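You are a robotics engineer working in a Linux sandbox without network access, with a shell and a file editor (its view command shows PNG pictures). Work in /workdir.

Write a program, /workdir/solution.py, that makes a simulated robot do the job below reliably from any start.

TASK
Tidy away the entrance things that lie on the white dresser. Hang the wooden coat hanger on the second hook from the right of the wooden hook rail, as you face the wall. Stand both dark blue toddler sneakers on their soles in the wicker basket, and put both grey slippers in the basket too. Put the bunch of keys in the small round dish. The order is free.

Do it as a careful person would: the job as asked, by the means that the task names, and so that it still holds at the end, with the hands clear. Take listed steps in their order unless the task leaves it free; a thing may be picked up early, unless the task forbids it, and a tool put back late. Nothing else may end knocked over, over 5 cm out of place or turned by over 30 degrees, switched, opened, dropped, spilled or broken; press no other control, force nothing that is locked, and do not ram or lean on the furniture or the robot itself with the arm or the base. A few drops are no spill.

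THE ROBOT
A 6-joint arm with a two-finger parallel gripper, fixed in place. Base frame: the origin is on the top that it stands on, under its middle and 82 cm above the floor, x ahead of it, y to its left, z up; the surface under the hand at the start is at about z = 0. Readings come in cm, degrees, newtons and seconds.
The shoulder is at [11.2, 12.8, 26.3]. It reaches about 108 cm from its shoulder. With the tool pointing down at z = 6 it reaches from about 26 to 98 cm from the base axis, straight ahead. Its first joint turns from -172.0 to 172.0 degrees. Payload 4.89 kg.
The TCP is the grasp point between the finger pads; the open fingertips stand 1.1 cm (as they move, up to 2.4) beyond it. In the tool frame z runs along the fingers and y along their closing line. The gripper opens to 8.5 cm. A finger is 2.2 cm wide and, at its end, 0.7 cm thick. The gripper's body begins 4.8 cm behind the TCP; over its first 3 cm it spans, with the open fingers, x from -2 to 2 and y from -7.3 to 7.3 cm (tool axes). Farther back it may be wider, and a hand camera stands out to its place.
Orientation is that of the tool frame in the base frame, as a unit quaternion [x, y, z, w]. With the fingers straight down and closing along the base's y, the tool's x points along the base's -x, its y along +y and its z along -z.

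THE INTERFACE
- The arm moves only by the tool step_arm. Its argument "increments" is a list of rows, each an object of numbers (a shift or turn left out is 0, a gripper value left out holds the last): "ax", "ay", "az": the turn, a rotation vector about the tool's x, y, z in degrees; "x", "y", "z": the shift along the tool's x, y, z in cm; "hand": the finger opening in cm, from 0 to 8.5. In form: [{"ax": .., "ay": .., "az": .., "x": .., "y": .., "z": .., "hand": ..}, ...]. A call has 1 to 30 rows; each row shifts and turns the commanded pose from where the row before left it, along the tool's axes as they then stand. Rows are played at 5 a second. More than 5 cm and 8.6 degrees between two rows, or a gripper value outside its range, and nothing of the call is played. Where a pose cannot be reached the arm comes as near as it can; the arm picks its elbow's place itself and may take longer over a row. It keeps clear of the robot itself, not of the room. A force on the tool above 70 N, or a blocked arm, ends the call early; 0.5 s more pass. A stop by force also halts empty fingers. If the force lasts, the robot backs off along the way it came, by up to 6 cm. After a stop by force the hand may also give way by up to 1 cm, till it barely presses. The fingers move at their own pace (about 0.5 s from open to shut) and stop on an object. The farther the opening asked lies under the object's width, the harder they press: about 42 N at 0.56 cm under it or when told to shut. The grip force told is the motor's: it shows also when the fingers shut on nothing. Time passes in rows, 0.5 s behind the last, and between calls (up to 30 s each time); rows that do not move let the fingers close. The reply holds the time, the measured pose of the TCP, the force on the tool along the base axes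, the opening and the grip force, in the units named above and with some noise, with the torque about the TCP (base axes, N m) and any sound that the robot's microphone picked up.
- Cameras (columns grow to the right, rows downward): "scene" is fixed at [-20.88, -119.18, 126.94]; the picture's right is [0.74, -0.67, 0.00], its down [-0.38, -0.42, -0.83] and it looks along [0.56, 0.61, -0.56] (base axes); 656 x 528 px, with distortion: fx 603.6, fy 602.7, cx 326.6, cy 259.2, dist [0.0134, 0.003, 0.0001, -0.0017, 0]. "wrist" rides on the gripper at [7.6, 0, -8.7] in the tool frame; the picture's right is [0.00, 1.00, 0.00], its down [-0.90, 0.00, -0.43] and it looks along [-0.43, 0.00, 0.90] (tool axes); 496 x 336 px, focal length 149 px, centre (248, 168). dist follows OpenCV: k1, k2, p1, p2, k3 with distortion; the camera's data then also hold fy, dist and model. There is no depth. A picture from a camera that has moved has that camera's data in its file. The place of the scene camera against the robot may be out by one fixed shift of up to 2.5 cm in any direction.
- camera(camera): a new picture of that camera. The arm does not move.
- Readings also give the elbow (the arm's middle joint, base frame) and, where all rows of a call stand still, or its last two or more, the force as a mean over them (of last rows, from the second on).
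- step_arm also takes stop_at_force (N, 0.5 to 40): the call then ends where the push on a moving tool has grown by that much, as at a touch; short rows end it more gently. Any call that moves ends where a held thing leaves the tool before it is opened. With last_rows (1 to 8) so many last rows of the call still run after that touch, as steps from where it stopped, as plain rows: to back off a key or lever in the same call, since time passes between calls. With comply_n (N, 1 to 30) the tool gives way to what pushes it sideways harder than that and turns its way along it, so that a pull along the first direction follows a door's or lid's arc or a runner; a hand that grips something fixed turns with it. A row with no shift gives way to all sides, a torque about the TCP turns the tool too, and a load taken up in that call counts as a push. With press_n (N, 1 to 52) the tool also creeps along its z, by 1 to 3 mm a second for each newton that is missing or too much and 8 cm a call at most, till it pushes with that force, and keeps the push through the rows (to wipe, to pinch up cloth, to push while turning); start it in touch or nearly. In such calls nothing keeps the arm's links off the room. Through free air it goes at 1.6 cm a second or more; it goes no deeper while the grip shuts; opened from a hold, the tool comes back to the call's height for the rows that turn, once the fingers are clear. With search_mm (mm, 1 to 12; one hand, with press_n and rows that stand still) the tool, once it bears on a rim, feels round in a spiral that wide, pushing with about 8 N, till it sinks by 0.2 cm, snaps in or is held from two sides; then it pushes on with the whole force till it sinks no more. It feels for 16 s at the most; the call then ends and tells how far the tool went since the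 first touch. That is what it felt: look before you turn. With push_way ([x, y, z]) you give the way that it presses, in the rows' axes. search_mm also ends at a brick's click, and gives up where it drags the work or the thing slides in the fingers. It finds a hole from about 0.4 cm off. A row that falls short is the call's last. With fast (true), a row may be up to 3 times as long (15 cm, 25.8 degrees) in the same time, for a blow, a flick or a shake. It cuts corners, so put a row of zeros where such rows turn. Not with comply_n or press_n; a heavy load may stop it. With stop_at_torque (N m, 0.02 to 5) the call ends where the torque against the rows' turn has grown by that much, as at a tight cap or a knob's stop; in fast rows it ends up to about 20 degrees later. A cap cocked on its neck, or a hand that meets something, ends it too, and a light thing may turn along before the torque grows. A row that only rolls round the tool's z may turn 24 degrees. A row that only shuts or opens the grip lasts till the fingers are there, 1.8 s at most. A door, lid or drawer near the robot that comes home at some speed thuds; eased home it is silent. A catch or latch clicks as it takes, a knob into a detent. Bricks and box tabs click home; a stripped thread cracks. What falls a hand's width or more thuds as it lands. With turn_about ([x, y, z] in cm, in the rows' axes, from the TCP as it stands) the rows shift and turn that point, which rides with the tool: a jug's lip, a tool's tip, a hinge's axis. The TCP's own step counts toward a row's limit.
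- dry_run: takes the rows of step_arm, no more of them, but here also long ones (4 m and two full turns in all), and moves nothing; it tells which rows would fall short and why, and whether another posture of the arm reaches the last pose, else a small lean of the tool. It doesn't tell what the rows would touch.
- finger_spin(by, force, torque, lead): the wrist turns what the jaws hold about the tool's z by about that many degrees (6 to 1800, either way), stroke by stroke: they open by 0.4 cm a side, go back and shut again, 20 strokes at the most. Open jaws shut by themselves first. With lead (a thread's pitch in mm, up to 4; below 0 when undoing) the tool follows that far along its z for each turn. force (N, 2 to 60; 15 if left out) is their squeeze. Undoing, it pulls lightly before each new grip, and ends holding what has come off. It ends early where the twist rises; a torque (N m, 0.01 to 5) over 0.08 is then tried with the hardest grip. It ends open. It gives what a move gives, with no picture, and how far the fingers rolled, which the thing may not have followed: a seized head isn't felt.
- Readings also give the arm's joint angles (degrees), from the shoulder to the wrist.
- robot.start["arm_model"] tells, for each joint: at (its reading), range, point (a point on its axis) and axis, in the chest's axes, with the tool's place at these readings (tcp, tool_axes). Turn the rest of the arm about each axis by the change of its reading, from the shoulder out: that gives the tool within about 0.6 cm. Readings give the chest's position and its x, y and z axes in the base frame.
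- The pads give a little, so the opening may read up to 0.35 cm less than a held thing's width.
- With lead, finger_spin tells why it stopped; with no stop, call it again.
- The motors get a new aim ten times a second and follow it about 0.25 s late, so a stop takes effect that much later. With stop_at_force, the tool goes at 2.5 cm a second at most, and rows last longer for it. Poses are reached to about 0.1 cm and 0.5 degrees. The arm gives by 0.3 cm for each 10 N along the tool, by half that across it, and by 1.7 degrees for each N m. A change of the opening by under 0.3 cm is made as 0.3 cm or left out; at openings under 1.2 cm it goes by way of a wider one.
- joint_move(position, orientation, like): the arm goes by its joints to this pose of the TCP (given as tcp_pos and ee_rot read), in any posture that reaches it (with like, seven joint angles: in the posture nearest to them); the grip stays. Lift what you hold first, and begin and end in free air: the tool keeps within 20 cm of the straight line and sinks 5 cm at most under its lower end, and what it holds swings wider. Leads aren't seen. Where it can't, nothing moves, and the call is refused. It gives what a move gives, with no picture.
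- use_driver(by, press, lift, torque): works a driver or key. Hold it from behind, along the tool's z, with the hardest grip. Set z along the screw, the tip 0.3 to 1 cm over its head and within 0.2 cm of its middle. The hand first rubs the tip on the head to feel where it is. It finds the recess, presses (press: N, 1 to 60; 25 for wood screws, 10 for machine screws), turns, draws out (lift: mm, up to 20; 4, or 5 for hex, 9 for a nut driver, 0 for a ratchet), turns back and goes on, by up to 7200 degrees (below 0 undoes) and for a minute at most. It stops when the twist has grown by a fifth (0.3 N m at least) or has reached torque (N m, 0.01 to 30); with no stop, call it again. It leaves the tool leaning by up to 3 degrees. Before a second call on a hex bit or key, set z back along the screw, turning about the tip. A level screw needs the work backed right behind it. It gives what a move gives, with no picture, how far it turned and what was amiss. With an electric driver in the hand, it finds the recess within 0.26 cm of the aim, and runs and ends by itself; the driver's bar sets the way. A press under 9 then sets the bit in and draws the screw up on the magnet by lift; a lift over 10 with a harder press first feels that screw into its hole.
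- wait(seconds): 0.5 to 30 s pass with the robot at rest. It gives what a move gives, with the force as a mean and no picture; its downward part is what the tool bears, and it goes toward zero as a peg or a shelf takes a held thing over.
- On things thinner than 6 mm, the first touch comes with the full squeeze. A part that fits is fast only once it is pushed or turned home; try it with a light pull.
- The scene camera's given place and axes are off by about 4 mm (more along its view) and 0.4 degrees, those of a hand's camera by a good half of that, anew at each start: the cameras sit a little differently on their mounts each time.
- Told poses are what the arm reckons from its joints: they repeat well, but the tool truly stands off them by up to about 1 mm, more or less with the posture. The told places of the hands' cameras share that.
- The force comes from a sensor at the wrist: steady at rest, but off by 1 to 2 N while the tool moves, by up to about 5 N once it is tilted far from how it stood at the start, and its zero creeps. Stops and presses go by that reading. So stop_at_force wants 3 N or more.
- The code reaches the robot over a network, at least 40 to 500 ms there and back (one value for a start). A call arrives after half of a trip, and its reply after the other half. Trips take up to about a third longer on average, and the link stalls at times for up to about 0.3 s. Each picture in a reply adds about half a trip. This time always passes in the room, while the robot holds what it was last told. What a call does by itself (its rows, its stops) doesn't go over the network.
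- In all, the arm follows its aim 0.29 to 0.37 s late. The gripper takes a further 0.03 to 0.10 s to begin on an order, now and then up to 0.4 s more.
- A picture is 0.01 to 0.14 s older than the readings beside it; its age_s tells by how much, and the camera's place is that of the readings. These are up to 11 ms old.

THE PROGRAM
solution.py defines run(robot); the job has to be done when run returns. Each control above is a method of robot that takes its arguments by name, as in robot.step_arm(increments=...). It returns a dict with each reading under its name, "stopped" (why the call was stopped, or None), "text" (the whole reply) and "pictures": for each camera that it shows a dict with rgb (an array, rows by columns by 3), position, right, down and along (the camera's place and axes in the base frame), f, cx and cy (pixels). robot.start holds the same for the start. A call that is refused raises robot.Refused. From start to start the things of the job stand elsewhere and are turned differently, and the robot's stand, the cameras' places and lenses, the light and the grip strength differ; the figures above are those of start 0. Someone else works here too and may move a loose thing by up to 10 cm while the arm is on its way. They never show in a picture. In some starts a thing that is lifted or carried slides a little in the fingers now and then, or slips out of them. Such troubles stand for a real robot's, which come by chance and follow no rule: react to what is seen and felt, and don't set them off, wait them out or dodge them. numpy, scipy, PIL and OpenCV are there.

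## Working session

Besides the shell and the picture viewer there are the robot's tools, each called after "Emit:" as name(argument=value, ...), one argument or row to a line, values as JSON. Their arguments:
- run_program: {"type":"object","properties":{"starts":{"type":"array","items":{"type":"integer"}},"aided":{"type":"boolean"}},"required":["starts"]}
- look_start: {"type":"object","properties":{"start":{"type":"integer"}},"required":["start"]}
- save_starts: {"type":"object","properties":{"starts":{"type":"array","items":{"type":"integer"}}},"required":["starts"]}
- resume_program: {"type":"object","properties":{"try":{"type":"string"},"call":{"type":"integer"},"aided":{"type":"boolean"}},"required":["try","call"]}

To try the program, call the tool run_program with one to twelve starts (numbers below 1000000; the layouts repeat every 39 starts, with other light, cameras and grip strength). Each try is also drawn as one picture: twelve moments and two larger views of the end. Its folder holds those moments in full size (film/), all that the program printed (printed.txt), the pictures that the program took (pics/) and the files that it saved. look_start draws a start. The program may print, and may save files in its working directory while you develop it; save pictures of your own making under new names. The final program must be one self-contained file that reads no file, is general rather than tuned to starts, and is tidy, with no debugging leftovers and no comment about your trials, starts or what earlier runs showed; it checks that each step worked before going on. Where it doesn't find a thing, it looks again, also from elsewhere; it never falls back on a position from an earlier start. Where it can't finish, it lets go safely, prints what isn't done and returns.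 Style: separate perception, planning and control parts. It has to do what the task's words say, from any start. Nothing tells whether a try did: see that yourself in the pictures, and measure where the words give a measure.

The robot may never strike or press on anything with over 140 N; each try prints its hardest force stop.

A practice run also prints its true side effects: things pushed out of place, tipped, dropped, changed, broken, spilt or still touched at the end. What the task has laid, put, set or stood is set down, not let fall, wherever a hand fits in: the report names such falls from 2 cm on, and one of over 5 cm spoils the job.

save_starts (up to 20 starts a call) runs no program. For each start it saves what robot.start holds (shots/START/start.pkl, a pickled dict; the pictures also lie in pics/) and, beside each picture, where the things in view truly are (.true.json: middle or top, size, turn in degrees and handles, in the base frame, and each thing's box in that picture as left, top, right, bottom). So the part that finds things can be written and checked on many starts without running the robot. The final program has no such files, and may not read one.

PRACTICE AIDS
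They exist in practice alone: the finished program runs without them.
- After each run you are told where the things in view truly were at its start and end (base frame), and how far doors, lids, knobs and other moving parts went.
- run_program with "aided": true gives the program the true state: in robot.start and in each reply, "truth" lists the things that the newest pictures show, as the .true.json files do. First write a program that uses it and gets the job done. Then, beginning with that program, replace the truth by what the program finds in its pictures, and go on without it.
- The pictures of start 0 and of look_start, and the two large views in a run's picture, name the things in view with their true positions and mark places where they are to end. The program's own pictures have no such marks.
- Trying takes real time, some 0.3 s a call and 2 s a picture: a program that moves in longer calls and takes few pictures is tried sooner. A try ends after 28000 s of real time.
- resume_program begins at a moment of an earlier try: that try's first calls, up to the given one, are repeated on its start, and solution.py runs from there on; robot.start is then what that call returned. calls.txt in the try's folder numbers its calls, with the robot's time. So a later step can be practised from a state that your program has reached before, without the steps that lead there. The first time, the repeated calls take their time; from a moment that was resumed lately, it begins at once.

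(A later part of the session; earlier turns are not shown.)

```bash
cd /workdir/dev; cat src/30_perception.py
```

```text
# =============================================================================
# Perception: fitting the shapes of the things to pictures of the wrist camera
# =============================================================================

def ramp(value, zero, one):
    return np.clip((value - zero) / (one - zero), 0, 1)


@dataclass
class Pixels:
    """What is known of each pixel of a picture."""
    light: np.ndarray            # 1 is as light as the dresser's top nearby
    red: np.ndarray              # the logs of red and of blue over green
    blue: np.ndarray

    def neutral(self, width, glow=0.0):
        """How colourless it is, leaving out a warm glow such as wicker casts."""
        warmth = np.clip((self.red - self.blue) / 2, 0, glow)
        return ramp(np.hypot(self.red - warmth, self.blue + warmth), 2 * width, width)

    def contrast(self):
        light = np.log(cv2.GaussianBlur(self.light, (0, 0), 0.6))
        return cv2.morphologyEx(light, cv2.MORPH_GRADIENT, np.ones((3, 3), np.uint8))

    def lines(self):
        """The depth of thin dark lines, and the steepness of steps."""
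        light = np.log(self.light)
        filled = cv2.morphologyEx(light, cv2.MORPH_CLOSE, np.ones((5, 5), np.uint8))
        steep = np.hypot(cv2.Sobel(filled, -1, 1, 0), cv2.Sobel(filled, -1, 0, 1)) / 8
        return cv2.GaussianBlur(filled - light + steep, (0, 0), 0.5)


COLOURS = {                      # how well a pixel suits each colour, from 0 to 1
    "any": lambda p: np.ones_like(p.light),
    "white": lambda p: ramp(p.light, 0.5, 0.85) * p.neutral(0.07),
    "smooth": lambda p: ramp(p.light, 0.5, 0.8) * p.neutral(0.07) * ramp(p.contrast(), 0.14, 0.05),
    "grey": lambda p: ramp(p.light, 0.3, 0.45) * ramp(p.light, 1.0, 0.78) * p.neutral(0.07, 0.05),
    "dark": lambda p: ramp(p.light, 0.55, 0.3) * p.neutral(0.13),
    "black": lambda p: ramp(p.light, 0.5, 0.25) * ramp(p.red, 0.28, 0.12),
    "clutter": lambda p: np.maximum(ramp(p.light, 0.4, 0.28), 1 - p.neutral(0.12))
    * (1 - COLOURS["wicker"](p)) * (1 - COLOURS["wood"](p)),
    "metal": lambda p: ramp(p.light, 0.95, 0.55),
    "line": lambda p: 1 - 0.02 / np.maximum(p.lines() + 0.005, 0.02),
    "navy": lambda p: (ramp(p.light, 0.72, 0.45) * ramp(p.blue, -0.05, 0.08)
                       * ramp(p.red, -0.25, -0.1)),
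    "blue": lambda p: ramp(p.blue - p.red, 0.05, 0.3) * ramp(p.blue, 0, 0.1),
    "brass": lambda p: ramp(p.red - p.blue, 0.05, 0.3),
    "wicker": lambda p: (ramp(p.blue, -0.1, -0.27) * ramp(p.red, 0.03, 0.13)
                         * ramp(p.red + p.blue, 0.25, 0.05)),
    "wood": lambda p: (ramp(p.red, 0.07, 0.2) * ramp(p.red, 0.9, 0.65) * ramp(p.blue, 0.02, -0.07)
                       * ramp(p.red + p.blue, -0.15, -0.03)),
    "grain": lambda p: COLOURS["wood"](p) * ramp(p.red + 0.75 * p.blue, 0.02, 0.12),
}


class View:
    """A picture with its camera, freed of colour cast, and what the robot hides in it."""

    def __init__(self, picture, robot_balls):
        self.frame = Pose(picture["position"],
                          np.c_[picture["right"], picture["down"], picture["along"]])
        self.focal = float(picture["f"])
        self.centre = np.array([picture["cx"], picture["cy"]], float) - 0.5
        rgb = np.asarray(picture["rgb"], np.float32) + 8
        self.free = self._free_pixels(rgb.shape[:2], robot_balls)
        self.pixels = self._balanced(rgb)
        self._maps = {}

    def _free_pixels(self, shape, robot_balls):
        free = np.ones(shape, np.uint8)
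        corners = unit(np.vstack([block((-1, 1), (-1, 1), (-1, 1)), np.eye(3), -np.eye(3)]))
        for *middle, radius in robot_balls:
            local = self.frame.local(middle + 1.15 * radius * corners)
            if local[:, 2].min() > 0.3:
                pixels = self.project(self.frame.world(local)).clip(-5000, 5000)
                cv2.fillConvexPoly(free, cv2.convexHull(pixels.astype(np.int32)), 0)
        return cv2.erode(free, np.ones((3, 3), np.uint8)).astype(np.float32)

    def _balanced(self, rgb):
        light = rgb.mean(2)
        soft = cv2.GaussianBlur(rgb, (0, 0), 0.7)
        tint = np.log(soft[..., ::2] / soft[..., 1:2])
        bright = (self.free > 0) & (light > np.median(light[self.free > 0])) & (light < 250)
        cast = np.zeros(2, np.float32)
        for reach in (0.16, 0.1, 0.06, 0.04):
            near = bright & (np.abs(tint - cast).max(2) < reach)
            if near.sum() > 200:
                cast = np.median(tint[near], axis=0)
        plain = np.where(np.abs(tint - cast).max(2) < 0.08, soft.mean(2), 0) * self.free
        white = np.percentile(plain[plain > 0], 75) if plain.any() else light.max()
        nearby = cv2.morphologyEx(cv2.medianBlur(plain.astype(np.float32), 5), cv2.MORPH_CLOSE,
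                                  np.ones((61, 61), np.uint8))
        nearby = cv2.GaussianBlur(nearby.clip(0.7 * white, 1.25 * white), (0, 0), 8)
        return Pixels(light / nearby, tint[..., 0] - cast[0], tint[..., 1] - cast[1])

    def project(self, points):
        local = self.frame.local(points)
        return self.centre + self.focal * local[..., :2] / np.maximum(local[..., 2:], 0.05)

    def depth(self, points):
        return self.frame.local(points)[..., 2]

    def suits(self, colour):
        """Per pixel: how well it suits the colour, its lightness and warmth, and if it counts."""
        if colour not in self._maps:
            p = self.pixels
            layers = COLOURS[colour](p), np.log(p.light), (p.red - p.blue) / 2, self.free
            self._maps[colour] = np.dstack(layers).astype(np.float32)
        return self._maps[colour]

    def sample(self, colour, pixels):
        """The values of suits at a table of pixels, with lightness and warmth as a pair."""
        values = cv2.remap(self.suits(colour), pixels.astype(np.float32), None, cv2.INTER_LINEAR)
        return values[..., 0], values[..., 1:3], values[..., 3]


@dataclass
class Probes:
    """Points of a thing at which a view is asked whether it shows the thing there."""
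    colour: str
    points: np.ndarray           # in the thing's frame
    weights: np.ndarray
    outward: np.ndarray = None   # on an outline: the way out of it in the picture,
    inner: np.ndarray = None     # and how many pixels inward the middle lies
    thin: bool = False


class Outline:
    """The outline of a convex piece in a view."""

    def __init__(self, view, pose, corners):
        pixels = view.project(pose.world(corners)).clip(-3000, 3000)
        order = cv2.convexHull(pixels.astype(np.float32), returnPoints=False).ravel()
        self.corners, self.pixels = corners[order], pixels[order]
        self.sides = np.roll(self.pixels, -1, 0) - self.pixels
        self.outward = unit(self.sides[:, ::-1] * (1, -1))

    def inset(self, pixels):
        """How far inside it each pixel lies."""
        return ((self.pixels - pixels[:, None]) * self.outward).sum(2).min(1)

    def spread(self):
        """Points evenly along it, with the way out at each."""
        marks = np.r_[0, np.cumsum(np.linalg.norm(self.sides, axis=1) + 1e-9)]
        count = int(np.clip(marks[-1] / 3, 12, 70))
        at = np.interp((np.arange(count) + 0.5) / count * marks[-1], marks, range(len(marks)))
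        index, share = at.astype(int), (at % 1)[:, None]
        points = (1 - share) * self.corners[index] + share * np.roll(self.corners, -1, 0)[index]
        return points, self.outward[index]


def wire_probes(view, pose, wire):
    marks = np.r_[0, np.cumsum(np.linalg.norm(np.diff(wire.points, axis=0), axis=1))]
    count = int(np.clip(marks[-1] / 0.7, 4, 24))
    at = (np.arange(count) + 0.5) / count * marks[-1]
    points, ahead = (np.column_stack([np.interp(s, marks, axis) for axis in wire.points.T])
                     for s in (at, at + 0.05))
    eye = pose.local(view.frame.p)
    side = unit(np.cross(ahead - points, eye - points)) * wire.radius
    rims = np.vstack([points + side, points - side])
    across = view.project(pose.world(rims)) - view.project(pose.world(np.vstack([points] * 2)))
    return Probes(wire.colour, rims, np.full(2 * count, wire.weight * marks[-1] / count),
                  unit(across), np.linalg.norm(across, axis=1), thin=True)


def probes_of(kind, view, pose):
    """The probes along a thing's visible outlines and over its faces."""
    eye = pose.local(view.frame.p)
    shown = [piece for piece in kind.pieces if piece.facing is None
             or unit(eye - piece.corners.mean(0)) @ piece.facing > 0.2]
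    outlines = [Outline(view, pose, piece.corners) if isinstance(piece, Solid) else None
                for piece in shown]
    found = []
    for index, (piece, outline) in enumerate(zip(shown, outlines)):
        if outline is None:
            groups = [wire_probes(view, pose, piece)]
        else:
            points, outward = outline.spread()
            length = np.linalg.norm(np.roll(points, 1, 0) - points, axis=1) * piece.weight
            middle = points.mean(0)
            inner = ((view.project(pose.world(points)) - view.project(pose.world(middle)))
                     * outward).sum(1)
            face = middle + (points - middle) * np.resize((0.8, 0.3, 0.6), len(points))[:, None]
            groups = [Probes(piece.colour, points, length * piece.outlined, outward, inner),
                      Probes(piece.colour, face, length)]
        for probes in groups:
            pixels = view.project(pose.world(probes.points))
            for other, cover in enumerate(outlines):
                merges = shown[other].colour == piece.colour and probes.outward is not None
                hides = other > index and shown[other].colour != piece.colour
                if cover is not None and other != index and (merges or hides):
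                    ahead = pixels if probes.outward is None else pixels + probes.outward
                    probes.weights[cover.inset(ahead) > 0.3] = 0
            if probes.weights.any():
                found.append(probes)
    return found


def agreement(kind, views, pose, shifts, turns, slack):
    """How well the views show the thing, for poses near pose, and how much of it they see.

    The poses are given as shifts and turns in the thing's frame; slack (cm) is
    how far from an outline its two sides are compared.
    """
    sums = np.zeros((2, 2, len(shifts)))     # of outlines and faces: score and weight
    most_seen = 0.0
    for view in views:
        total = seen = 0.0
        nearness = min(1.0, 30 / np.linalg.norm(pose.world(kind.balls[:, :3]) - view.frame.p, axis=1).min())
        for probes in probes_of(kind, view, pose):
            points = pose.world(probes.points @ turns.transpose(0, 2, 1) + shifts[:, None])
            pixels, depth = view.project(points), view.depth(pose.world(probes.points))
            weights = probes.weights * (depth > 2) * nearness
            if probes.outward is None:
                score, _, free = view.sample(probes.colour, pixels)
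            else:
                reach = np.maximum(slack * view.focal / np.maximum(depth, 2), 1.0)[:, None]
                inward = probes.inner[:, None] if probes.thin else np.minimum(reach, probes.inner[:, None])
                suits, tone, free = view.sample(probes.colour, pixels - inward * probes.outward)
                beyond, tone_beyond, free_beyond = view.sample(
                    probes.colour, pixels + np.maximum(2 * reach - inward, reach) * probes.outward)
                step = np.linalg.norm(tone - tone_beyond, axis=-1)
                score = 0.5 * (suits - beyond) + 0.6 * suits * step / (step + 0.25)
                free = free * free_beyond
            sums[int(probes.outward is None)] += (score * free) @ weights, free @ weights
            total += weights.sum()
            seen += free.mean(0) @ weights
        most_seen = max(most_seen, seen / (total + 1e-9))
    outline, face = sums[:, 0] / (sums[:, 1] + 3)
    return 0.7 * outline + 0.3 * face, most_seen


@dataclass
class Sighting:
    """Where a thing seems to be, how well the pictures agree, and how much of it they show."""
    kind: Kind
    pose: Pose
    score: float
    seen: float

    @property
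    def balls(self):
        return placed(self.kind.balls, self.pose)

    @property
    def floor(self):
        """The height of its lowest point."""
        return float(self.pose.world(self.kind.corners)[:, 2].min())

    @property
    def middle(self):
        return self.balls[:, :3].mean(0)

    def convincing(self, strictness=1.0):
        return self.score > strictness * self.kind.convincing and self.seen > 0.4

    def overlaps(self, other):
        return ball_gap(self.balls, other.balls) < -1.0


ANY_WAY = np.diag([0.6, 0.6, 0.6, 4, 4, 3])  # shifts and turns of a thing that rests on no surface


def level_freedom(pose, shift, turn):
    """Shifts and turns, in a thing's frame, that slide it over a level surface."""
    x, y, z = pose.R
    return np.array([[*x * shift, 0, 0, 0], [*y * shift, 0, 0, 0], [0, 0, 0, *z * turn]])


def settling_freedom(pose):
    """How a thing may shift and tip as it is let go."""
    return np.vstack([level_freedom(pose, 0.6, 4), [*pose.R[2] * 0.3, 0, 0, 0],
                      [0, 0, 0, 10, 0, 0], [0, 0, 0, 0, 4, 0]])


def clearest(views, points, count=3):
    """The few views that show the points from nearest and most fully."""
    def worth(view):
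        free = view.sample("any", view.project(points)[None])[2] * (view.depth(points) > 2)
        return free.mean() ** 2 / np.linalg.norm(points.mean(0) - view.frame.p) ** 2

    return sorted(views, key=worth, reverse=True)[:count]


def judge(kind, views, pose, slack=0.0):
    """The sighting of a thing at just that pose."""
    views = clearest(views, pose.world(kind.balls[:, :3]))
    score, seen = agreement(kind, views, pose, np.zeros((1, 3)), np.eye(3)[None], slack)
    return Sighting(kind, pose, float(score[0]), seen)


def refine(kind, views, pose, freedom, rounds=8, caution=0.0):
    """Improve a pose along the rows of freedom (shift and turn), each a typical error.

    With caution, each such error that it departs by has to gain that much score.
    """
    views = clearest(views, pose.world(kind.balls[:, :3]))
    random = np.random.default_rng(0)
    count = 40 * len(freedom)
    spread, departure = np.eye(len(freedom)), np.zeros(len(freedom))
    for _ in range(rounds):
        draws = random.standard_normal((count, len(freedom))) @ spread
        draws[0] = 0
        steps = draws @ freedom
        turns = Rotation.from_rotvec(steps[:, 3:], degrees=True).as_matrix()
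        slack = 0.6 * np.linalg.norm(steps[:, :3].std(0))
        scores, _ = agreement(kind, views, pose, steps[:, :3], turns, slack)
        scores -= caution * np.hypot(0.5, departure + draws).sum(1)
        elite = draws[np.argsort(-scores)[:count // 8]]
        departure += elite.mean(0)
        step = elite.mean(0) @ freedom
        pose = pose @ Pose(step[:3], Rotation.from_rotvec(step[3:], degrees=True).as_matrix())
        spread = np.linalg.cholesky(0.75 * np.cov(elite.T) + 0.22 * spread.T @ spread).T
    return judge(kind, views, pose)


def seen_from_above(views, colour, points, steepness=4):
    """The mean of how well the views suit a colour at a table of points."""
    total, count = 0.0, 0.02
    for view in views:
        suits, _, free = view.sample(colour, view.project(points))
        weight = free * np.maximum(unit(view.frame.p - points)[..., 2], 0) ** steepness
        weight = weight * (view.depth(points) > 2)
        total, count = total + suits * weight, count + weight
    return (total / count).astype(np.float32)


def footprints(kind, pose, cell):
    """Per colour of a thing: a piece of it, its height, and the mask from above."""
    shapes = [(piece, pose.world(piece.corners if isinstance(piece, Solid) else piece.points))
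              for piece in kind.pieces
              if piece.facing is None or (pose.R @ piece.facing)[2] > 0.5]
    half = int(max(np.abs(points[:, :2]).max() for _, points in shapes) / cell) + 4
    masks, looks = {}, {}
    for piece, points in shapes:
        mask = np.zeros((2 * half + 1,) * 2, np.uint8)
        cells = np.round(16 * (points[:, :2] / cell + half)).astype(np.int32)
        if isinstance(piece, Solid):
            cv2.fillConvexPoly(mask, cv2.convexHull(cells), 1, shift=4)
        else:
            cv2.polylines(mask, [cells], False, 1, shift=4)
        masks = {colour: other & ~mask for colour, other in masks.items()} | {
            piece.colour: masks.get(piece.colour, 0) | mask}
        looks[piece.colour] = piece, points[:, 2].mean()
    return [(*looks[colour], mask) for colour, mask in masks.items() if mask.any()]


def proposals(kind, views, area, rest, cell, count):
    """Rough poses at which a thing, resting in one way, may lie on the floor of an area."""
    grid = area.floor(cell)
    yaws = np.arange(0, kind.period, 12)
    layers, scores = {}, []
    for yaw in yaws:
        score = 0
        for piece, height, mask in footprints(kind, Pose(R=rot_z(yaw)) @ rest, cell):
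            if piece.colour not in layers:
                layers[piece.colour] = seen_from_above(views, piece.colour, grid + height * UP)
            ring = ndimage.binary_dilation(mask, iterations=3) & (mask == 0)
            kernel = piece.weight * (mask / mask.sum() - piece.outlined * ring / ring.sum())
            score = score + cv2.filter2D(layers[piece.colour], -1, kernel.astype(np.float32),
                                         borderType=cv2.BORDER_REPLICATE)
        scores.append(score)
    scores = np.array(scores)
    peaks = np.argwhere((scores == ndimage.maximum_filter(scores, (7, 5, 5), mode="wrap"))
                        & (scores > 0.05))
    peaks = peaks[np.argsort(-scores[tuple(peaks.T)])][:count]
    return [Pose(grid[row, column], area.frame.R @ rot_z(yaws[turn])) @ rest
            for turn, row, column in peaks]


def distinct(sightings, taken=()):
    """The sightings that run neither into a better one nor into what is taken."""
    kept = []
    for sighting in sorted(sightings, key=lambda s: -s.score):
        if not any(sighting.overlaps(other) for other in [*kept, *taken]):
            kept.append(sighting)
    return kept


def search(kind, views, area, rests=(Pose(),), count=8):
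    """Sightings of a kind of thing on the floor of an area, the best first."""
    rough = [refine(kind, views, pose, level_freedom(pose, 1.3 * kind.cell, 8), rounds=3)
             for rest in rests for pose in proposals(kind, views, area, rest, kind.cell, count)]
    rough.sort(key=lambda sighting: -sighting.score)
    return distinct([refine(kind, views, s.pose, level_freedom(s.pose, 0.6 * kind.cell, 4), rounds=5)
                     for s in rough[:count // 2 + len(rests)]])


def around(point, reach, height=0.0):
    """The square area about a point."""
    return Box(Pose((point[0], point[1], 0)), (-reach, -reach, height), (reach, reach, height))


def best(sightings):
    return max(sightings, key=lambda sighting: sighting.score)


def held_freedom(hold, pads, shifts, turns):
    """How a held thing may shift along the tool's axes, and turn about a point between the pads."""
    grip = hold.local(pads)
    return np.array([[*axis * size, 0, 0, 0] for axis, size in zip(hold.R, shifts)]
                    + [[*np.cross(grip, np.radians(axis * size)), *axis * size]
                       for axis, size in zip(hold.R, turns)])


def see_held_shoe(kind, view, tool, hold):
    """The sighting of a held shoe, which can slide along the pads and pivot between them."""
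    def fit(start, caution):
        freedom = held_freedom(start, (0, 0, 0), (0.5, 0.15, 0.4), (2.0, 5.0, 1.5))
        return refine(kind, [view], tool @ start, freedom, 14, caution)

    stayed = fit(hold, 0.03)
    slid = best(fit(Pose((0, 0, 1), rot_y(pivot)) @ hold, 0.01) for pivot in (0, -14, -28, 14))
    return slid if slid.score > stayed.score + 0.05 else stayed


def see_held_hanger(view, tool, taken):
    """The sighting of the held hanger, which sags about the place where it was taken."""
    pads = Pose((0, 0, 2))
    starts = [pads @ Pose(R=rot_y(pivot)) @ pads.inverse() @ taken for pivot in range(-60, 25, 6)]
    return best(refine(HANGER_CLOSE_UP, [view], tool @ start,
                       held_freedom(start, pads.p, (0.4, 0.2, 0.3), (4, 3, 2.5)), rounds=12)
                for start in starts)


def came_along(left, view, rise):
    """Whether a thing that was let go has followed the hand as that rose."""
    freedom = 2 * settling_freedom(left.pose)
    now = best(refine(left.kind, [view], left.pose.moved(share * rise * UP), freedom, rounds=12)
               for share in (0, 0.5, 1, 1.2))
    return now.convincing(0.8) and now.middle[2] - left.middle[2] > 0.5 * rise


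def find_hanging(views, hook):
    """The hanger if it hangs on the hook, else None."""
    found = best(refine(HANGER, views, hanger_at(hook, overturned, *HANGING), ANY_WAY, rounds=12)
                 for overturned in (False, True))
    x, y, z = hook.local(found.pose.world(HANGER_LOOP))
    return found if found.convincing() and abs(x) < 2 and -7.5 < y and abs(z - 64) < 2 else None


def search_fallen_hanger(views, area, height=36):
    """Sightings of the hanger however it lies or leans, from where several views all show wood.

    Pairs of such places are tried as twin points of its two arms.
    """
    grid = area.floor(1.0)
    wood = np.pad([seen_from_above(views, "grain", grid + z * UP, steepness=1) for z in range(height)], 1)
    corner = area.frame @ Pose(np.subtract(area.low, 1))
    places = np.argwhere(wood > 0.75 * wood.max())[:, ::-1]
    a, b = np.random.default_rng(0).choice(places, (2, 20000))
    span = np.linalg.norm(a - b, axis=1)
    a, b, span = (values[(span > 14) & (span < 34)][:4000] for values in (a, b, span))
    if not len(span):
        return []
    across = np.repeat(unit(a - b), 24, 0)
    turns = Rotation.from_rotvec(across * np.resize(np.arange(0, 360, 15), len(across))[:, None], True)
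    upward = turns.apply(unit(np.cross(across, (0.01, 0.02, 1))))
    axes = np.stack([across, upward, np.cross(across, upward)], -1)
    origins = np.repeat((a + b) / 2, 24, 0) - np.einsum(
        "nij,nj->ni", axes, np.repeat(hanger_arm(span / 2) * (0, 1, 1), 24, 0))
    shape = np.vstack([hanger_arm(np.linspace(-17, 17, 18)), np.linspace(*HANGER.pieces[1].points, 9)])
    cells = np.rint(shape @ axes.transpose(0, 2, 1) + origins[:, None]).astype(int)
    scores = wood[tuple(cells[..., ::-1].clip(0, np.subtract(wood.shape, 1)).T)].mean(0)
    starts = []
    for index in np.argsort(-scores)[:300]:
        pose = corner @ Pose(origins[index], axes[index])
        if all(cdist(pose.world(shape), other.world(shape)).min(1).max() > 4 for other in starts):
            starts.append(pose)
    return [refine(HANGER, views, pose @ rest, ANY_WAY, rounds=14)
            for pose in starts[:5] for rest in HANGER.rests]


def find_rail(views, wall):
    """The best sighting of the rail on a wall that is roughly known."""
    starts = [wall @ Pose((x, y, 0)) for x in np.arange(-27.5, 28, 5.5) for y in (-5, 0, 5)]
    starts.sort(key=lambda pose: -judge(RAIL, views, pose, slack=3).score)
    return best(refine(RAIL, views, pose, level_freedom(pose, 2.5, 2)) for pose in starts[:3])


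def measure_wall(views, wall):
    """The wall's frame from close views of the rail, allowing for a camera that nods a little."""
    freedom = np.vstack([level_freedom(wall, 0.35, 0.5), [0, 0, 0.25, 0, 0, 0]])
    rail = best(refine(RAIL, views, wall @ Pose((0, depth, 0)), freedom, rounds=10)
                for depth in np.arange(-2.4, 2.5, 0.8))
    return Pose((*rail.pose.p[:2], 0), rail.pose.R)


def find_clutter(views, area, known):
    """Balls that fill what stands in an area besides the known things."""
    cell, heights = 1.6, np.arange(0.8, CLUTTER_HEIGHT - 1, 1.6)
    grid = area.floor(cell)
    top = np.zeros(grid.shape[:2])
    for below, height in zip([0, *heights], heights):
        points = grid + height * UP
        shown = empty = 0
        for view in views:
            suits, _, free = view.sample("clutter", view.project(points))
            counts = (free > 0.99) & (view.depth(points) > 2)
            shown, empty = shown + counts, empty + counts * (1 - suits)
        top[(shown >= 2) & (empty < 0.28 * shown) & (top == below)] = height
    top[~ndimage.binary_opening(top > 0, np.ones((2, 2)))] = 0
    balls = np.c_[(grid + top[..., None] * UP)[top > 0], np.full((top > 0).sum(), 0.9)]
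    for thing in known:
        spans = np.linalg.norm(balls[:, None, :2] - thing[:, :2], axis=-1) - thing[:, 3]
        balls = balls[spans.min(1) > 2.0]
    return balls
```

```bash
cd /workdir/dev; cat src/35_scene.py
```

```text
# ---- What is known of the room ----------------------------------------------

@dataclass(eq=False)
class Thing:
    """One of the things of the job."""
    kinds: tuple
    sighting: Sighting = None
    done: bool = False
    handled: bool = False                    # it has been let go, and may lie in any way

    @property
    def name(self):
        return self.kinds[0].name

    @property
    def pose(self):
        return self.sighting.pose

    def expect_at(self, pose):
        self.sighting = replace(self.sighting, pose=pose)


class Scene:
    """Where everything is, kept up to date from views."""

    def __init__(self):
        self.wall = None
        self.basket, self.dish = Thing((BASKET,)), Thing((DISH,))
        self.hanger, self.keys = Thing((HANGER,)), Thing((KEYS, KEYS_OVERTURNED))
        self.sneakers = [Thing((SNEAKER,)) for _ in range(2)]
        self.slippers = [Thing((SLIPPER,)) for _ in range(2)]
        self.shoes = self.slippers + self.sneakers
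        self.loose = [self.hanger, *self.sneakers, *self.slippers, self.dish, self.keys]
        self.clutter = np.zeros((0, 4))
        self.keep_out = []                   # boxes in which a fallen thing may stand
        self.mirages = []                    # sightings that a closer look has refuted
        self.first_views, self.first_sightings = [], []

    @property
    def hook(self):
        return self.wall @ Pose((HOOK_PLACES[-2], 0, 0))

    @property
    def dresser(self):
        return Box(self.wall, (-45, -80, 0), (80, -2, 0))

    @property
    def basket_floor(self):
        return Box(self.basket.pose, (*-BASKET_INSIDE, BASKET_FLOOR), (*BASKET_INSIDE, BASKET_FLOOR))

    def sightings(self, *without):
        return [thing.sighting for thing in self.loose if thing.sighting and thing not in without]

    def in_basket(self, sighting):
        middle = self.basket.pose.local(sighting.middle)
        return bool((np.abs(middle[:2]) < BASKET_INSIDE).all() and middle[2] < BASKET_HEIGHT - 2)

    def is_stowed(self, shoe):
        """Sneakers have to stand on their soles, and slippers must leave them room for that."""
        if not self.in_basket(shoe.sighting):
            return False
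        if shoe in self.sneakers:
            return shoe.pose.tilt < 20
        aside = np.abs(self.basket.pose.local(shoe.sighting.balls[:, :3])[:, 0]).min() > 6.5
        return aside or all(sneaker.done for sneaker in self.sneakers)

    def take_stock(self, views):
        """From views of the whole dresser, place all that is not known yet."""
        self.follow_basket(views)
        for thing in self.loose:
            if thing.sighting is None:
                thing.sighting = self.best_sighting(thing, views, self.dresser)
        known = [self.basket.sighting, *self.sightings()]
        self.clutter = find_clutter(views, self.dresser, [sighting.balls for sighting in known])
        if not self.first_views:
            self.first_views, self.first_sightings = views, known

    def is_background(self, sighting):
        """Whether the first views show the same there, though nothing of the job lay there."""
        if any(sighting.overlaps(first) for first in self.first_sightings):
            return False
        return judge(sighting.kind, self.first_views, sighting.pose).score > 0.6 * sighting.score

    def cuts_basket(self, sighting):
        """Whether the thing would have to pass through the basket's side to lie there."""
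        points = self.basket.pose.local(sighting.balls[:, :3])
        inside = (np.abs(points[:, :2]) < BASKET_INSIDE + 0.5).all(1)
        return inside.any() and not inside.all() and points[:, 2].max() < BASKET_HEIGHT - 3

    def is_credible(self, thing, sighting):
        if self.cuts_basket(sighting):
            return False
        if not thing.handled:
            return sighting.convincing()
        if self.in_basket(sighting):         # nothing in there could be mistaken for it
            return sighting.convincing(0.7)
        return sighting.convincing(0.9) and not self.is_background(sighting)

    def best_sighting(self, thing, views, area, guess=None):
        """The best credible sighting of a thing in an area, or None."""
        found = []
        if guess and thing is self.hanger and guess.middle[2] > 1.5:
            found.append(refine(HANGER, views, guess.pose, ANY_WAY / 2, caution=0.02))
        elif guess:
            found.append(refine(guess.kind, views, guess.pose, level_freedom(guess.pose, 0.6, 3)))
        if thing.handled and thing is self.hanger and len(views) > 2:
            found += [s for s in search_fallen_hanger(views, area) if s.middle[2] > 1.5]
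        if thing.handled:
            for kind in thing.kinds:
                found += [s for s in search(kind, views, area, kind.rests) if not self.in_basket(s)]
                if area.distance(self.basket.pose.p) < BASKET_OUTSIDE[0]:
                    found += filter(self.in_basket, search(kind, views, self.basket_floor, kind.rests))
        else:
            found += search(thing.kinds[0], views, area, count=6 if guess else 12)
        others = self.sightings(thing) + ([] if guess else self.mirages)
        taken = [s for s in others if s.kind in thing.kinds or not thing.handled and not guess]
        return next(iter(distinct([s for s in found if self.is_credible(thing, s)], taken)), None)

    def follow(self, thing, views, reach=16):
        """Find a thing near where it was.  True if it is there."""
        found = self.best_sighting(thing, views, around(thing.pose.p, reach), thing.sighting)
        if found and thing.handled and thing in self.shoes:
            settled = refine(found.kind, views, found.pose, settling_freedom(found.pose), caution=0.02)
            found = settled if settled.score > found.score + 0.06 else found
        thing.sighting = found or thing.sighting
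        return found is not None

    def confirm(self, thing, view):
        """Whether a close view shows a thing in its place, which it also corrects."""
        before = thing.sighting
        now = refine(before.kind, [view], before.pose, level_freedom(before.pose, 0.4, 3))
        shift, turn = before.pose.gap(now.pose)
        there = now.score > 0.7 * now.kind.convincing and shift < 1.2 and turn < 10
        if there:
            thing.sighting = now
        return there

    def confirm_basket(self, view):
        """Whether a view from just above the basket shows it in its place."""
        pose = self.basket.pose
        return refine(BASKET, [view], pose, level_freedom(pose, 0.4, 1), caution=0.03).score > 0.42

    def follow_basket(self, views):
        """Keep up with the basket, and with what is in it, if it has been moved."""
        before = self.basket.pose
        found = [refine(BASKET, views, before, level_freedom(before, 0.7, 1.5))]
        if not found[0].convincing():
            found += search(BASKET, views, around(before.p, 14), count=4)
        now = max(found, key=lambda sighting: sighting.score * (sighting.seen > 0.6))
        if not now.convincing(0.9) or now.seen < 0.6:
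            return
        if abs(wrap(now.pose.yaw - before.yaw)) > 90:
            now.pose = now.pose @ Pose(R=rot_z(180))
        if apart(now.pose.p, before.p) > 2:
            for shoe in self.shoes:
                if shoe.done:
                    shoe.expect_at(now.pose @ before.inverse() @ shoe.pose)
        self.basket.sighting = now

    def keys_are_in_dish(self, views):
        dish = self.dish.pose.p
        return any(s.convincing() and apart(s.pose.p, dish) < DISH_FLOOR_RADIUS
                   for kind in self.keys.kinds
                   for s in search(kind, views, around(dish, 4, DISH_FLOOR + 0.2), count=4))
```

```bash
cd /workdir/dev; cat src/40_planning.py
```

```text
# =============================================================================
# Planning: what is in the way, routes, and where to look, grip and let go
# =============================================================================

ROBOT_STAND = [Box(Pose(), (-16, -19, 0), (19, 14, 10.5)),      # base plate
               Box(Pose(), (-1.5, -7.5, 0), (13.5, 7.5, 33)),   # first joint
               Box(Pose(), (-12, -19, 0), (-4, -11, 85)),       # mast
               Box(Pose(), (-14, -21, 82), (0, -7, 98))]        # mast head
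UPPER_ARM_BALLS = np.vstack([[[0, 14, 0, 6.3]], ball_row((0, 13.8, 8), (0, 13.8, 35), 4.8, 5),
                             [[0, 14, UPPER_ARM, 6.3]]])
FOREARM_BALLS = np.vstack([[[0, 2, 0, 6.2]], ball_row((0, 0.7, 8), (0, 0.7, 32), 4.2, 5),
                           ball_row((0, -1.5, FOREARM), (0, 6, FOREARM), 4.3, 3)])
WRIST_BALLS = ball_row((-2.2, 0, 0), (6, 0, 0), 4.3, 3)
FINGER_BALLS = 12                          # the first of hand_balls


def hand_balls(opening):
    """Balls that cover the hand, in the tool frame."""
    tip, pad = fingertip(opening), opening / 2
    sides = list(itertools.product((-1, 1), (-1, 1)))
    knuckle = (4.7 + 0.13 * opening - 0.004 * opening ** 2 + 0.35, -6.3 - 0.28 * opening)
    balls = [[0.5 * a, b * (pad + 0.65), tip - back, 0.65]
             for back in (0.65, 1.9, 3.2) for a, b in sides]
    for y, z in np.linspace((pad + 2.15, tip - 5.1), knuckle, 3):
        balls += [[a, b * y, z, 1.1] for a, b in sides]
    balls += [[0, 2.2, -8.8, 3.0], [0, -2.2, -8.8, 3.0], [-4, 0, -10.7, 2.1],
              [8.2, 0.6, -10, 2.0], [8.2, -0.6, -10, 2.0], [5.3, 0, -12, 1.2]]
    return np.vstack([balls, ball_row((0, 0, -12.8), (0, 0, -26.5), 4.3, 5)])


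def placed(balls, frame):
    return np.c_[frame.world(balls[:, :3]), balls[:, 3]]


def robot_balls(q, tool, opening):
    """Balls that cover what the wrist camera can see of the robot."""
    balls = [placed(hand_balls(opening)[:-8], tool)]
    if q is not None:
        upper, fore = link_frames(q)[:2]
        balls += [placed(UPPER_ARM_BALLS, upper), placed(FOREARM_BALLS, fore)]
    return np.vstack(balls)


def ball_gap(some, others):
    spans = cdist(some[:, :3], others[:, :3]) - some[:, 3:] - others[:, 3]
    return float(spans.min(initial=np.inf))


def box_gap(balls, boxes):
    return min([float((box.distance(balls[:, :3]) - balls[:, 3]).min()) for box in boxes],
               default=np.inf)


@dataclass
class Obstacles:
    """What the robot has to keep off, besides itself and the dresser's top."""
    boxes: list = field(default_factory=list)
    balls: np.ndarray = field(default_factory=lambda: np.zeros((0, 4)))

    def gap(self, balls):
        return min(box_gap(balls, self.boxes), ball_gap(balls, self.balls))

    def clearance(self, q, opening, load=None):
        """The least gap of the robot, with its load, to anything."""
        upper, fore, wrist, tool = link_frames(q)
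        upper, fore = placed(UPPER_ARM_BALLS, upper), placed(FOREARM_BALLS, fore)
        wrist, hand = placed(WRIST_BALLS, wrist), placed(hand_balls(opening), tool)
        arm = np.vstack([upper[3:], fore, wrist, hand[FINGER_BALLS:]])
        front = hand if load is None else np.vstack([hand, placed(load, tool)])
        every = np.vstack([upper[3:], fore, wrist, front])
        return min(self.gap(every), float((arm[:, 2] - arm[:, 3]).min()),
                   box_gap(every, ROBOT_STAND), ball_gap(np.vstack([wrist, front]), upper),
                   ball_gap(front, fore[:6]), ball_gap(front, fore[6:]) + 0.8, wrist_gap(q))

    def clearance_along(self, poses, opening, load=None):
        """The least gap, or spare reach, over tool poses that follow each other."""
        path = joints_along(poses)
        if path is None:
            return -np.inf
        return min(min(self.clearance(q, opening, load), spare_reach(q)) for q in path)


def wall_boxes(wall, with_fittings=True):
    """The wall, and the layer before it in which hooks and cupboards stand out."""
    boxes = [Box(wall, (-200, 0, -10), (200, 50, 250))]
    if with_fittings:
        boxes.append(Box(wall, (-200, -11.5, 36), (200, 0, 80)))
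    return boxes


def basket_walls(basket):
    walls = []
    for turn in range(4):
        out, half = BASKET_INSIDE[turn % 2], BASKET_OUTSIDE[1 - turn % 2]
        foot = basket @ Pose(R=rot_z(90 * turn)) @ Pose((out, 0, 0), rot_y(BASKET_FLARE))
        walls.append(Box(foot, (0, -half, 0), (1.5, half, BASKET_HEIGHT + 0.2)))
    return walls


def near_obstacles(scene, *without):
    """For work close to the dresser, each thing counts with its own shape."""
    things = [sighting.balls for sighting in scene.sightings(*without)]
    return Obstacles(wall_boxes(scene.wall) + basket_walls(scene.basket.pose),
                     np.vstack([scene.clutter, *things]))


def travel_obstacles(scene, held=None):
    """For free travel, all that lies on the dresser counts as one layer of clutter."""
    if scene.wall is None:
        return Obstacles()
    clutter = Box(Pose(), (-200, -200, -10), (200, 200, CLUTTER_HEIGHT))
    basket = Box(scene.basket.pose, (*-BASKET_OUTSIDE, 0), (*BASKET_OUTSIDE, BASKET_HEIGHT))
    obstacles = Obstacles(wall_boxes(scene.wall) + [clutter, basket] + scene.keep_out)
    if scene.hanger.sighting and held is not scene.hanger:
        obstacles.balls = scene.hanger.sighting.balls
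    return obstacles


def plan_route(start, goal, obstacles, opening, load=None):
    """Joint angles to pass through from start to goal, or None if no way is clear."""
    def gap(q):
        return obstacles.clearance(q, opening, load)

    def clear(a, b):
        steps = np.linspace(a, b, 2 + int(np.abs(b - a) @ (0.4, 0.4, 0.3, 0.15, 0.15, 0.15)))
        near_end = np.minimum(np.abs(steps - start).max(1), np.abs(steps - goal).max(1)) < 12
        return all(gap(q) >= (end_margin if near else margin) for q, near in zip(steps, near_end))

    def shifted(q, inward, rise):
        tool = tool_at(q)
        return joints_for(tool.moved(rise * UP - inward * heading(bearing(tool.p - SHOULDER))))

    ends = min(gap(start), gap(goal))
    margin, end_margin = np.clip(ends - 0.3, 0.8, 2.0), min(ends - 0.3, 2.0)
    routes = [[start, goal]]
    for inward, rise in [(0, 6), (0, 12), (8, 8), (8, 18), (18, 0), (18, 12), (-10, 12), (30, 10)]:
        a, b = shifted(start, inward, rise), shifted(goal, inward, rise)
        routes += [[start, *via, goal] for via in ([a], [b], [a, b])
                   if all(q is not None for q in via)]
    for swing, lift, bend in itertools.product((0, -25, 25, -50, 50), (5, 25), (105, 75)):
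        hub = (start + goal) / 2
        hub[:5] = hub[0] + swing, lift, bend, lift + bend, 90
        routes.append([start, hub, goal])
        routes.append([start, np.r_[hub[:5], start[5]], np.r_[hub[:5], goal[5]], goal])
    routes.sort(key=lambda r: np.sum(np.abs(np.diff(r, axis=0)) @ (1, 1, 0.7, 0.3, 0.3, 0.1)))
    return next((r for r in routes if all(map(clear, r, r[1:]))), None)


def plan_look(target, toward, distance, obstacles, now, wide=None):
    """A tool pose whose camera sees target from about that direction and distance.

    The target comes to lie in the part of the picture that the hand leaves free,
    and the picture's long side along the direction wide, if one is given.
    """
    toward = unit(toward)
    side = unit(np.cross(toward, UP if abs(toward[2]) < 0.9 else (1, 0, 0)))
    base = np.c_[side, np.cross(toward, side), toward]
    options = []
    for tilt in range(0, 61, 10):
        for way, roll, scale in itertools.product(range(0, 360 if tilt else 1, 45),
                                                  range(0, 360, 30), (1, 1.25, 1.55)):
            axes = base @ rot_z(way) @ rot_x(tilt) @ rot_z(roll - way)
            pose = Pose(target - axes @ (LENS + (0, 0, distance * scale)), axes)
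            q = joints_for(pose)
            if q is not None:
                effort = np.abs(q - now) @ (0.05, 0.05, 0.05, 0.05, 0.05, 0.08)
                askew = 0 if wide is None else 50 * (1 - (axes[:, 1] @ wide) ** 2)
                options.append((askew + tilt + 60 * (scale - 1) + effort, q, pose))
    options.sort(key=lambda option: option[0])
    return next((pose for _, q, pose in options
                 if obstacles.clearance(q, FULL_OPENING) > 2.5), None)


@dataclass
class Grasp:
    """Where the tool takes a thing, how wide it opens, and where it comes from."""
    tool: Pose
    opening: float
    hover: Pose
    near: Pose
    slide: np.ndarray = None         # for a thing that is only drawn along: by how much

    @staticmethod
    def at(tool, opening, run=7.0):
        return Grasp(tool, opening, tool.back(run).moved((13 - run) * UP), tool.back(run))

    def carried(self, motion):
        """The same grasp of the thing after it has made a motion."""
        return replace(self, tool=motion @ self.tool, hover=motion @ self.hover, near=motion @ self.near)

    def clearance(self, obstacles, enough):
        gap = obstacles.clearance_along([self.tool], self.opening)
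        if gap < enough:
            return gap
        poses = [self.hover, *self.near.line_to(self.tool, 4)]
        return obstacles.clearance_along(poses, self.opening)


@dataclass
class Drop:
    """Where the tool sets a thing down, and where it comes from."""
    tool: Pose
    hover: Pose


def best_of(options, clearance_of, enough, least=0.0):
    """The cheapest (cost, option) that is clear enough, else the best trade of both.

    clearance_of takes an option and the gap under which it is of no interest.
    """
    chosen, value = None, -np.inf
    for cost, option in sorted(options, key=lambda pair: pair[0]):
        wanted = max(least, (value + cost) / 30)
        if wanted >= enough:
            break
        gap = clearance_of(option, wanted)
        if gap >= wanted:
            chosen, value = option, 30 * min(gap, enough) - cost
    return chosen


def best_grasp(options, make, obstacles, enough, least=0.0):
    option = best_of(options, lambda o, wanted: make(*o).clearance(obstacles, wanted), enough, least)
    return None if option is None else make(*option)


def low_grasp(point, yaw, pitch, opening, lean=0.0):
    """A grasp whose open fingertips reach down to the height of the point."""
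    low_corner = FINGER_HALF_WIDTH * abs(sin(pitch)) + opening / 2 * abs(sin(lean))
    tips = Pose(np.add(point, low_corner * UP), tool_axes(yaw, pitch, lean))
    return Grasp.at(tips.back(fingertip(opening)), opening, run=5.0)


# ---- Shoes ------------------------------------------------------------------

def roll_of(shoe):
    """How far a shoe is rolled about its length."""
    return bearing((shoe.R[2, 2], shoe.R[2, 1]))


def plan_shoe_grasp(sighting, obstacles):
    """Take a shoe across its waist, tilting only as far as room and reach ask."""
    kind, shoe = sighting.kind, sighting.pose
    roll = roll_of(shoe)
    square = (roll + 45) % 90 - 45                   # the lean at which the pads lie flat on it
    if abs(roll) < 45:
        places = [(x, 0, 4.0 if kind is SNEAKER else 3.6) for x in (-1.5, -2.5, -3.8)]
    else:                                            # shallow, to leave its lower edge free
        places = [(x, sin(roll) * (kind is SNEAKER), 2.1) for x in (1.2, 2.6)]
    options = []
    for flip, place, skew, (opening, aside), pitch, lean in itertools.product(
            (0, 180), places, (0, -7, 7), ((7.2, 0), (6.2, 0), (7.8, 1.1), (7.8, -1.1)),
            (0, 12, 24, 36, -12, -24), (0, 8, -8, 16, -16, 24, -24, 32, -32)):
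        askew = abs(lean - square * cos(flip))
        cost = (10 * (flip > 0) + 5 * places.index(place) + abs(skew) + 8 * (opening != 7.2)
                + 0.5 * abs(pitch) + 1.2 * askew)
        options.append((cost, (flip, place, skew, opening, aside, pitch, lean)))

    def grasp(flip, place, skew, opening, aside, pitch, lean):
        point = shoe.world(place) + aside * heading(shoe.yaw + 90)
        low_corner = fingertip(4) + (opening / 2 + 0.7) * abs(sin(lean)) + 0.4 * abs(sin(pitch))
        point[2] = max(point[2], sighting.floor + low_corner + 0.5)
        return Grasp.at(Pose(point, tool_axes(shoe.yaw + flip + skew, pitch, lean)), opening)

    return best_grasp(options, grasp, obstacles, enough=1.2, least=-0.3)


def plan_shoe_drop(load, now, frame, spots, obstacles, most_tilt, leans):
    """Set a held shoe down across a frame's x, on one of its spots: (cost, x, y).

    Beside a wall the hand only has room if it leans away, and the shoe with it.
    Of equally good ways, the one nearest to the tool's pose now is taken.
    """
    kind, hold, width = load.kind, load.hold, load.free_opening
    balls, corners = load.balls, hold.world(kind.corners)
    middle = hold.world(kind.corners.mean(0) * UP)
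    toe_turn, here = bearing(tool_axes(0) @ hold.R[:, 0]), frame.local(now.world(middle))
    options = []
    for toe, lean, pitch in itertools.product((90, -90), range(-leans, leans + 1, 4),
                                              range(-36, 37, 6)):
        axes = frame.R @ tool_axes(toe - toe_turn, pitch, lean)
        shoe = Pose(R=axes @ hold.R)
        slope = np.degrees(np.arcsin(abs(shoe.R[2, 0])))
        if shoe.tilt <= most_tilt and slope < 20:
            cost = (1.5 if kind is SNEAKER else 0.3) * abs(roll_of(shoe)) + 1.5 * slope \
                + 0.2 * abs(lean) + 0.1 * abs(pitch) + 0.15 * now.gap(Pose(R=axes))[1]
            options += [(cost + extra + 0.8 * np.hypot(x - here[0], y - here[1]), (axes, x, y))
                        for extra, x, y in spots]

    def drop(axes, x, y):
        spot = frame.world((x, y, 0)) - axes @ middle
        spot[2] = frame.p[2] - (corners @ axes.T)[:, 2].min()
        return Drop(Pose(spot, axes), Pose(spot + (BASKET_HEIGHT + 2.0) * UP, axes))

    def clearance(option, wanted):
        d = drop(*option)
        gap = obstacles.clearance_along([d.tool], width)
        if gap < wanted:
            return gap
        return min(gap, obstacles.clearance_along(d.hover.line_to(d.tool), width - 1, balls) + 0.4)

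    option = best_of(options, clearance, enough=0.7, least=-0.6)
    return None if option is None else drop(*option)


def plan_shoe_in_basket(load, now, basket, obstacles):
    """Slippers go to the basket's ends; that leaves its middle for the sneakers to stand in."""
    if load.kind is SLIPPER:
        slots, most_tilt = (10.8, 10.4, 9.6, 8.5, 6.5, 4.0, 0.0), 180
    else:
        slots, most_tilt = (3.75, 4.3, 3.2, 5.2, 2.2, 0.0, 6.5, 8.0), 16
    spots = [(12 * abs(slot - slots[0]) + 5 * abs(across), side * slot, across)
             for slot in slots for side in (1, -1) for across in (0, 0.8, -0.8)]
    floor = basket.moved(BASKET_FLOOR * UP)
    return plan_shoe_drop(load, now, floor, spots, obstacles, most_tilt, leans=28)


def plan_shoe_aside(load, now, wall, obstacles):
    """Stand a shoe on a free part of the dresser, so nearly upright that it rolls onto its sole."""
    front = wall.local(SHOULDER)[1] + 2
    places = [p for p in Box(wall, (-30, front, 0), (60, -30, 0)).floor(3).reshape(-1, 3)
              if 42 < apart(p, SHOULDER) < 80]
    place = max(places, key=lambda p: obstacles.gap(np.array([[*p[:2], 3, 0]])))
    frame = Pose(place, rot_z(bearing(place - SHOULDER)))
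    spots = [(abs(x) + abs(y), x, y) for x in (0, -5, 5) for y in (0, -5, 5)]
    return plan_shoe_drop(load, now, frame, spots, obstacles, most_tilt=180, leans=56)


# ---- The hanger -------------------------------------------------------------

HANGER_OPENING = 6.3

# The way of the loop's middle onto a hook, in the hook's frame, and how far the
# hanger's foot is swung out from the wall, so that its wood clears the lower prong.
THREADING = np.array([[0.0, -16.0, 70.4, 26], [0.0, -9.7, 70.4, 26], [0.0, -8.2, 69.5, 26],
                      [0.2, -7.0, 68.1, 26], [0.5, -6.25, 66.5, 26], [0.6, -5.5, 65.2, 23],
                      [0.5, -4.9, 64.3, 14]])


def plan_threading(hook, hold, obstacles, skews=(0, 4, -4, 8, -8, 12, -12)):
    """Tool poses that bring a held hanger before the bare wall, to the hook and onto it.

    The hanger is turned a little askew to the wall if the arm asks for that.
    """
    def path(skew):
        return [hanger_at(hook, hold.R[2, 2] > 0, *step, skew) @ hold.inverse()
                for step in (THREADING[0] - (0, 2, 12, 0), *THREADING)]

    skew = best_of([(abs(skew), skew) for skew in skews],
                   lambda skew, _: obstacles.clearance_along(path(skew), HANGER_OPENING),
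                   enough=1.2, least=0.3)
    return None if skew is None else path(skew)


def plan_hanger_grasp(sighting, obstacles, hook, at_wall):
    """Take an arm of the hanger near its middle, so that the hand can also hang it up."""
    hanger = sighting.pose
    faces = [face for face in (hanger, hanger @ HANGER_OVERTURNED) if face.tilt < 120]
    options = [(2.5 * (out - 5.5) + abs(pitch) + 2 * abs(lean), (face, side * out, pitch, lean))
               for face, side, out, pitch, lean in itertools.product(
                   faces, (-1, 1), (5.5, 6.5, 7.5, 9, 10.5), range(-40, 41, 4), (0, 5, -5, 10, -10))]

    def grasp(face, out, pitch, lean):
        point = hanger_arm(out) * (1, 1, 0)
        deeper = np.clip(face.world(point)[2] - 2.0, 0, 1.0)         # where there is room under it
        point[2] = 0.15 + (fingertip(3.5) - fingertip(HANGER_OPENING)) * cos(pitch) - deeper
        inward = HANGER_SLOPE if out < 0 else 180 - HANGER_SLOPE
        return low_grasp(point, inward, pitch, HANGER_OPENING, lean).carried(face)

    def clearance(option, wanted):
        g = grasp(*option)
        gap = g.clearance(obstacles, wanted)
        if gap < wanted or plan_threading(hook, g.tool.inverse() @ hanger, at_wall, skews=(0,)):
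            return gap
        return -np.inf

    option = best_of(options, clearance, enough=1.2)
    return None if option is None else grasp(*option)


# ---- The keys ---------------------------------------------------------------

def plan_keys_pinch(sighting, obstacles):
    """Pinch the flat keys between their ring and an upper key's tip; that takes an upright hand."""
    options = [(0.2 * abs(angle) + 2 * pitch, (angle, side, pitch))
               for angle, side, pitch in itertools.product(KEY_FAN[1:], (90, -90), (0, 4))]

    def grasp(angle, side, pitch):
        middle = sighting.pose.world(KEY_RING + (KEY_LENGTH - KEY_RING_RADIUS) / 2 * heading(angle))
        yaw = sighting.pose.yaw + angle + side
        return low_grasp((*middle[:2], 0), yaw, pitch, FULL_OPENING)

    return best_grasp(options, grasp, obstacles, enough=1.0, least=0.2)


def plan_keys_slide(sighting, obstacles, wall):
    """Press the shut fingers on the keys and draw them to where they can be pinched.

    They go no nearer to the dresser's front edge than they, or the robot, already are.
    """
    keys = sighting.pose
    inward = bearing(SHOULDER - keys.p)
    front = min(wall.local(keys.p)[1], wall.local(SHOULDER)[1])

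    def room(shift, wanted):
        end = replace(sighting, pose=keys.moved(shift))
        if wall.local(end.pose.p)[1] < front or plan_keys_pinch(end, obstacles) is None:
            return -np.inf
        start = obstacles.gap(sighting.balls)
        way = min(obstacles.gap(sighting.balls + (*share * shift, 0)) for share in np.linspace(0.2, 1, 9))
        return way if way < start - 0.1 else max(way, 1.0)

    shifts = [(length + 0.1 * abs(turn), length * heading(inward + turn))
              for length in range(4, 32, 2) for turn in range(-75, 76, 15)
              if apart(keys.p + length * heading(inward + turn), SHOULDER) < 88]
    shift = best_of(shifts, room, enough=1.5, least=0.2)
    if shift is None:
        return None

    def press(turn, pitch):
        axes = tool_axes(inward + 180 + turn, pitch)
        edge = (-FINGER_HALF_WIDTH * np.sign(pitch), 0, fingertip(0))
        return Grasp.at(Pose(keys.world((-0.6, 0.4, KEYS_HEIGHT)) - axes @ edge, axes), 0.0, run=4.0)

    def clearance(option, wanted):
        g = press(*option)
        return min(g.clearance(obstacles, wanted), g.carried(Pose(shift / 2)).clearance(obstacles, wanted),
                   g.carried(Pose(shift)).clearance(obstacles, wanted))

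    options = [(pitch + 0.1 * abs(turn), (turn, pitch))
               for pitch in range(5, 61, 5) for turn in range(-40, 41, 5)]
    option = best_of(options, clearance, enough=1.0)
    return None if option is None else replace(press(*option), slide=shift)


def plan_keys_grasp(sighting, obstacles, wall):
    return plan_keys_pinch(sighting, obstacles) or plan_keys_slide(sighting, obstacles, wall)


def plan_keys_drop(dish, load, now, obstacles):
    """Lower the keys over the dish's middle till the opened fingertips are just over its side."""
    outward, width = bearing(dish.p - SHOULDER), load.free_opening
    middle = load.hold.world((-0.1, 0, 0.35))
    tips = block((-FINGER_HALF_WIDTH, FINGER_HALF_WIDTH), (-width / 2 - 0.7, width / 2 + 0.7),
                 (fingertip(width - 1),))

    def drop(turn, pitch):
        axes = tool_axes(outward + turn, pitch)
        reach = (tips - middle) @ axes.T
        side = np.interp(np.hypot(reach[:, 0], reach[:, 1]), (DISH_FLOOR_RADIUS, DISH_RADIUS),
                         (DISH_FLOOR, DISH_HEIGHT))
        tool = Pose(dish.p + (side - reach[:, 2]).max() * UP - axes @ middle, axes)
        return Drop(tool, tool.back(4).moved(8 * UP))

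    def clearance(option, wanted):
        d = drop(*option)
        return obstacles.clearance_along(d.hover.line_to(d.tool, 3), width)

    options = [(pitch + 0.02 * abs(wrap(outward + turn - now.yaw)), (turn, pitch))
               for pitch in range(0, 61, 3) for turn in range(-180, 180, 5 if pitch else 20)]
    option = best_of(options, clearance, enough=1.0)
    return None if option is None else drop(*option)


def plan_keys_carry(load, now, drop, obstacles):
    """Tool poses that take the keys to above their drop, no higher than the dish's rim asks.

    They are only held by the fingertips, so they are kept close over the bare dresser.
    """
    balls = placed(load.balls, Pose(R=drop.tool.R))
    height = DISH_HEIGHT + 0.4 - (balls[:, 2] - balls[:, 3]).min()
    start, end = (Pose((*pose.p[:2], height), pose.R) for pose in (now, drop.tool))
    aside = heading(bearing(end.p - start.p) + 90)

    def path(detour, turned):
        corner = Pose(start.toward(end, 0.5).p + detour * aside, start.toward(end, turned).R)
        return [*start.line_to(corner, 7)[:-1], *corner.line_to(end, 7)]

    options = [(2 * abs(detour) - turned, (detour, turned))
               for detour in range(-15, 16, 3) for turned in (0.5, 1)]
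    option = best_of(options, lambda o, _: obstacles.clearance_along(path(*o), load.free_opening,
                                                                     load.balls), 3.0, least=0.5)
    return None if option is None else path(*option)
```

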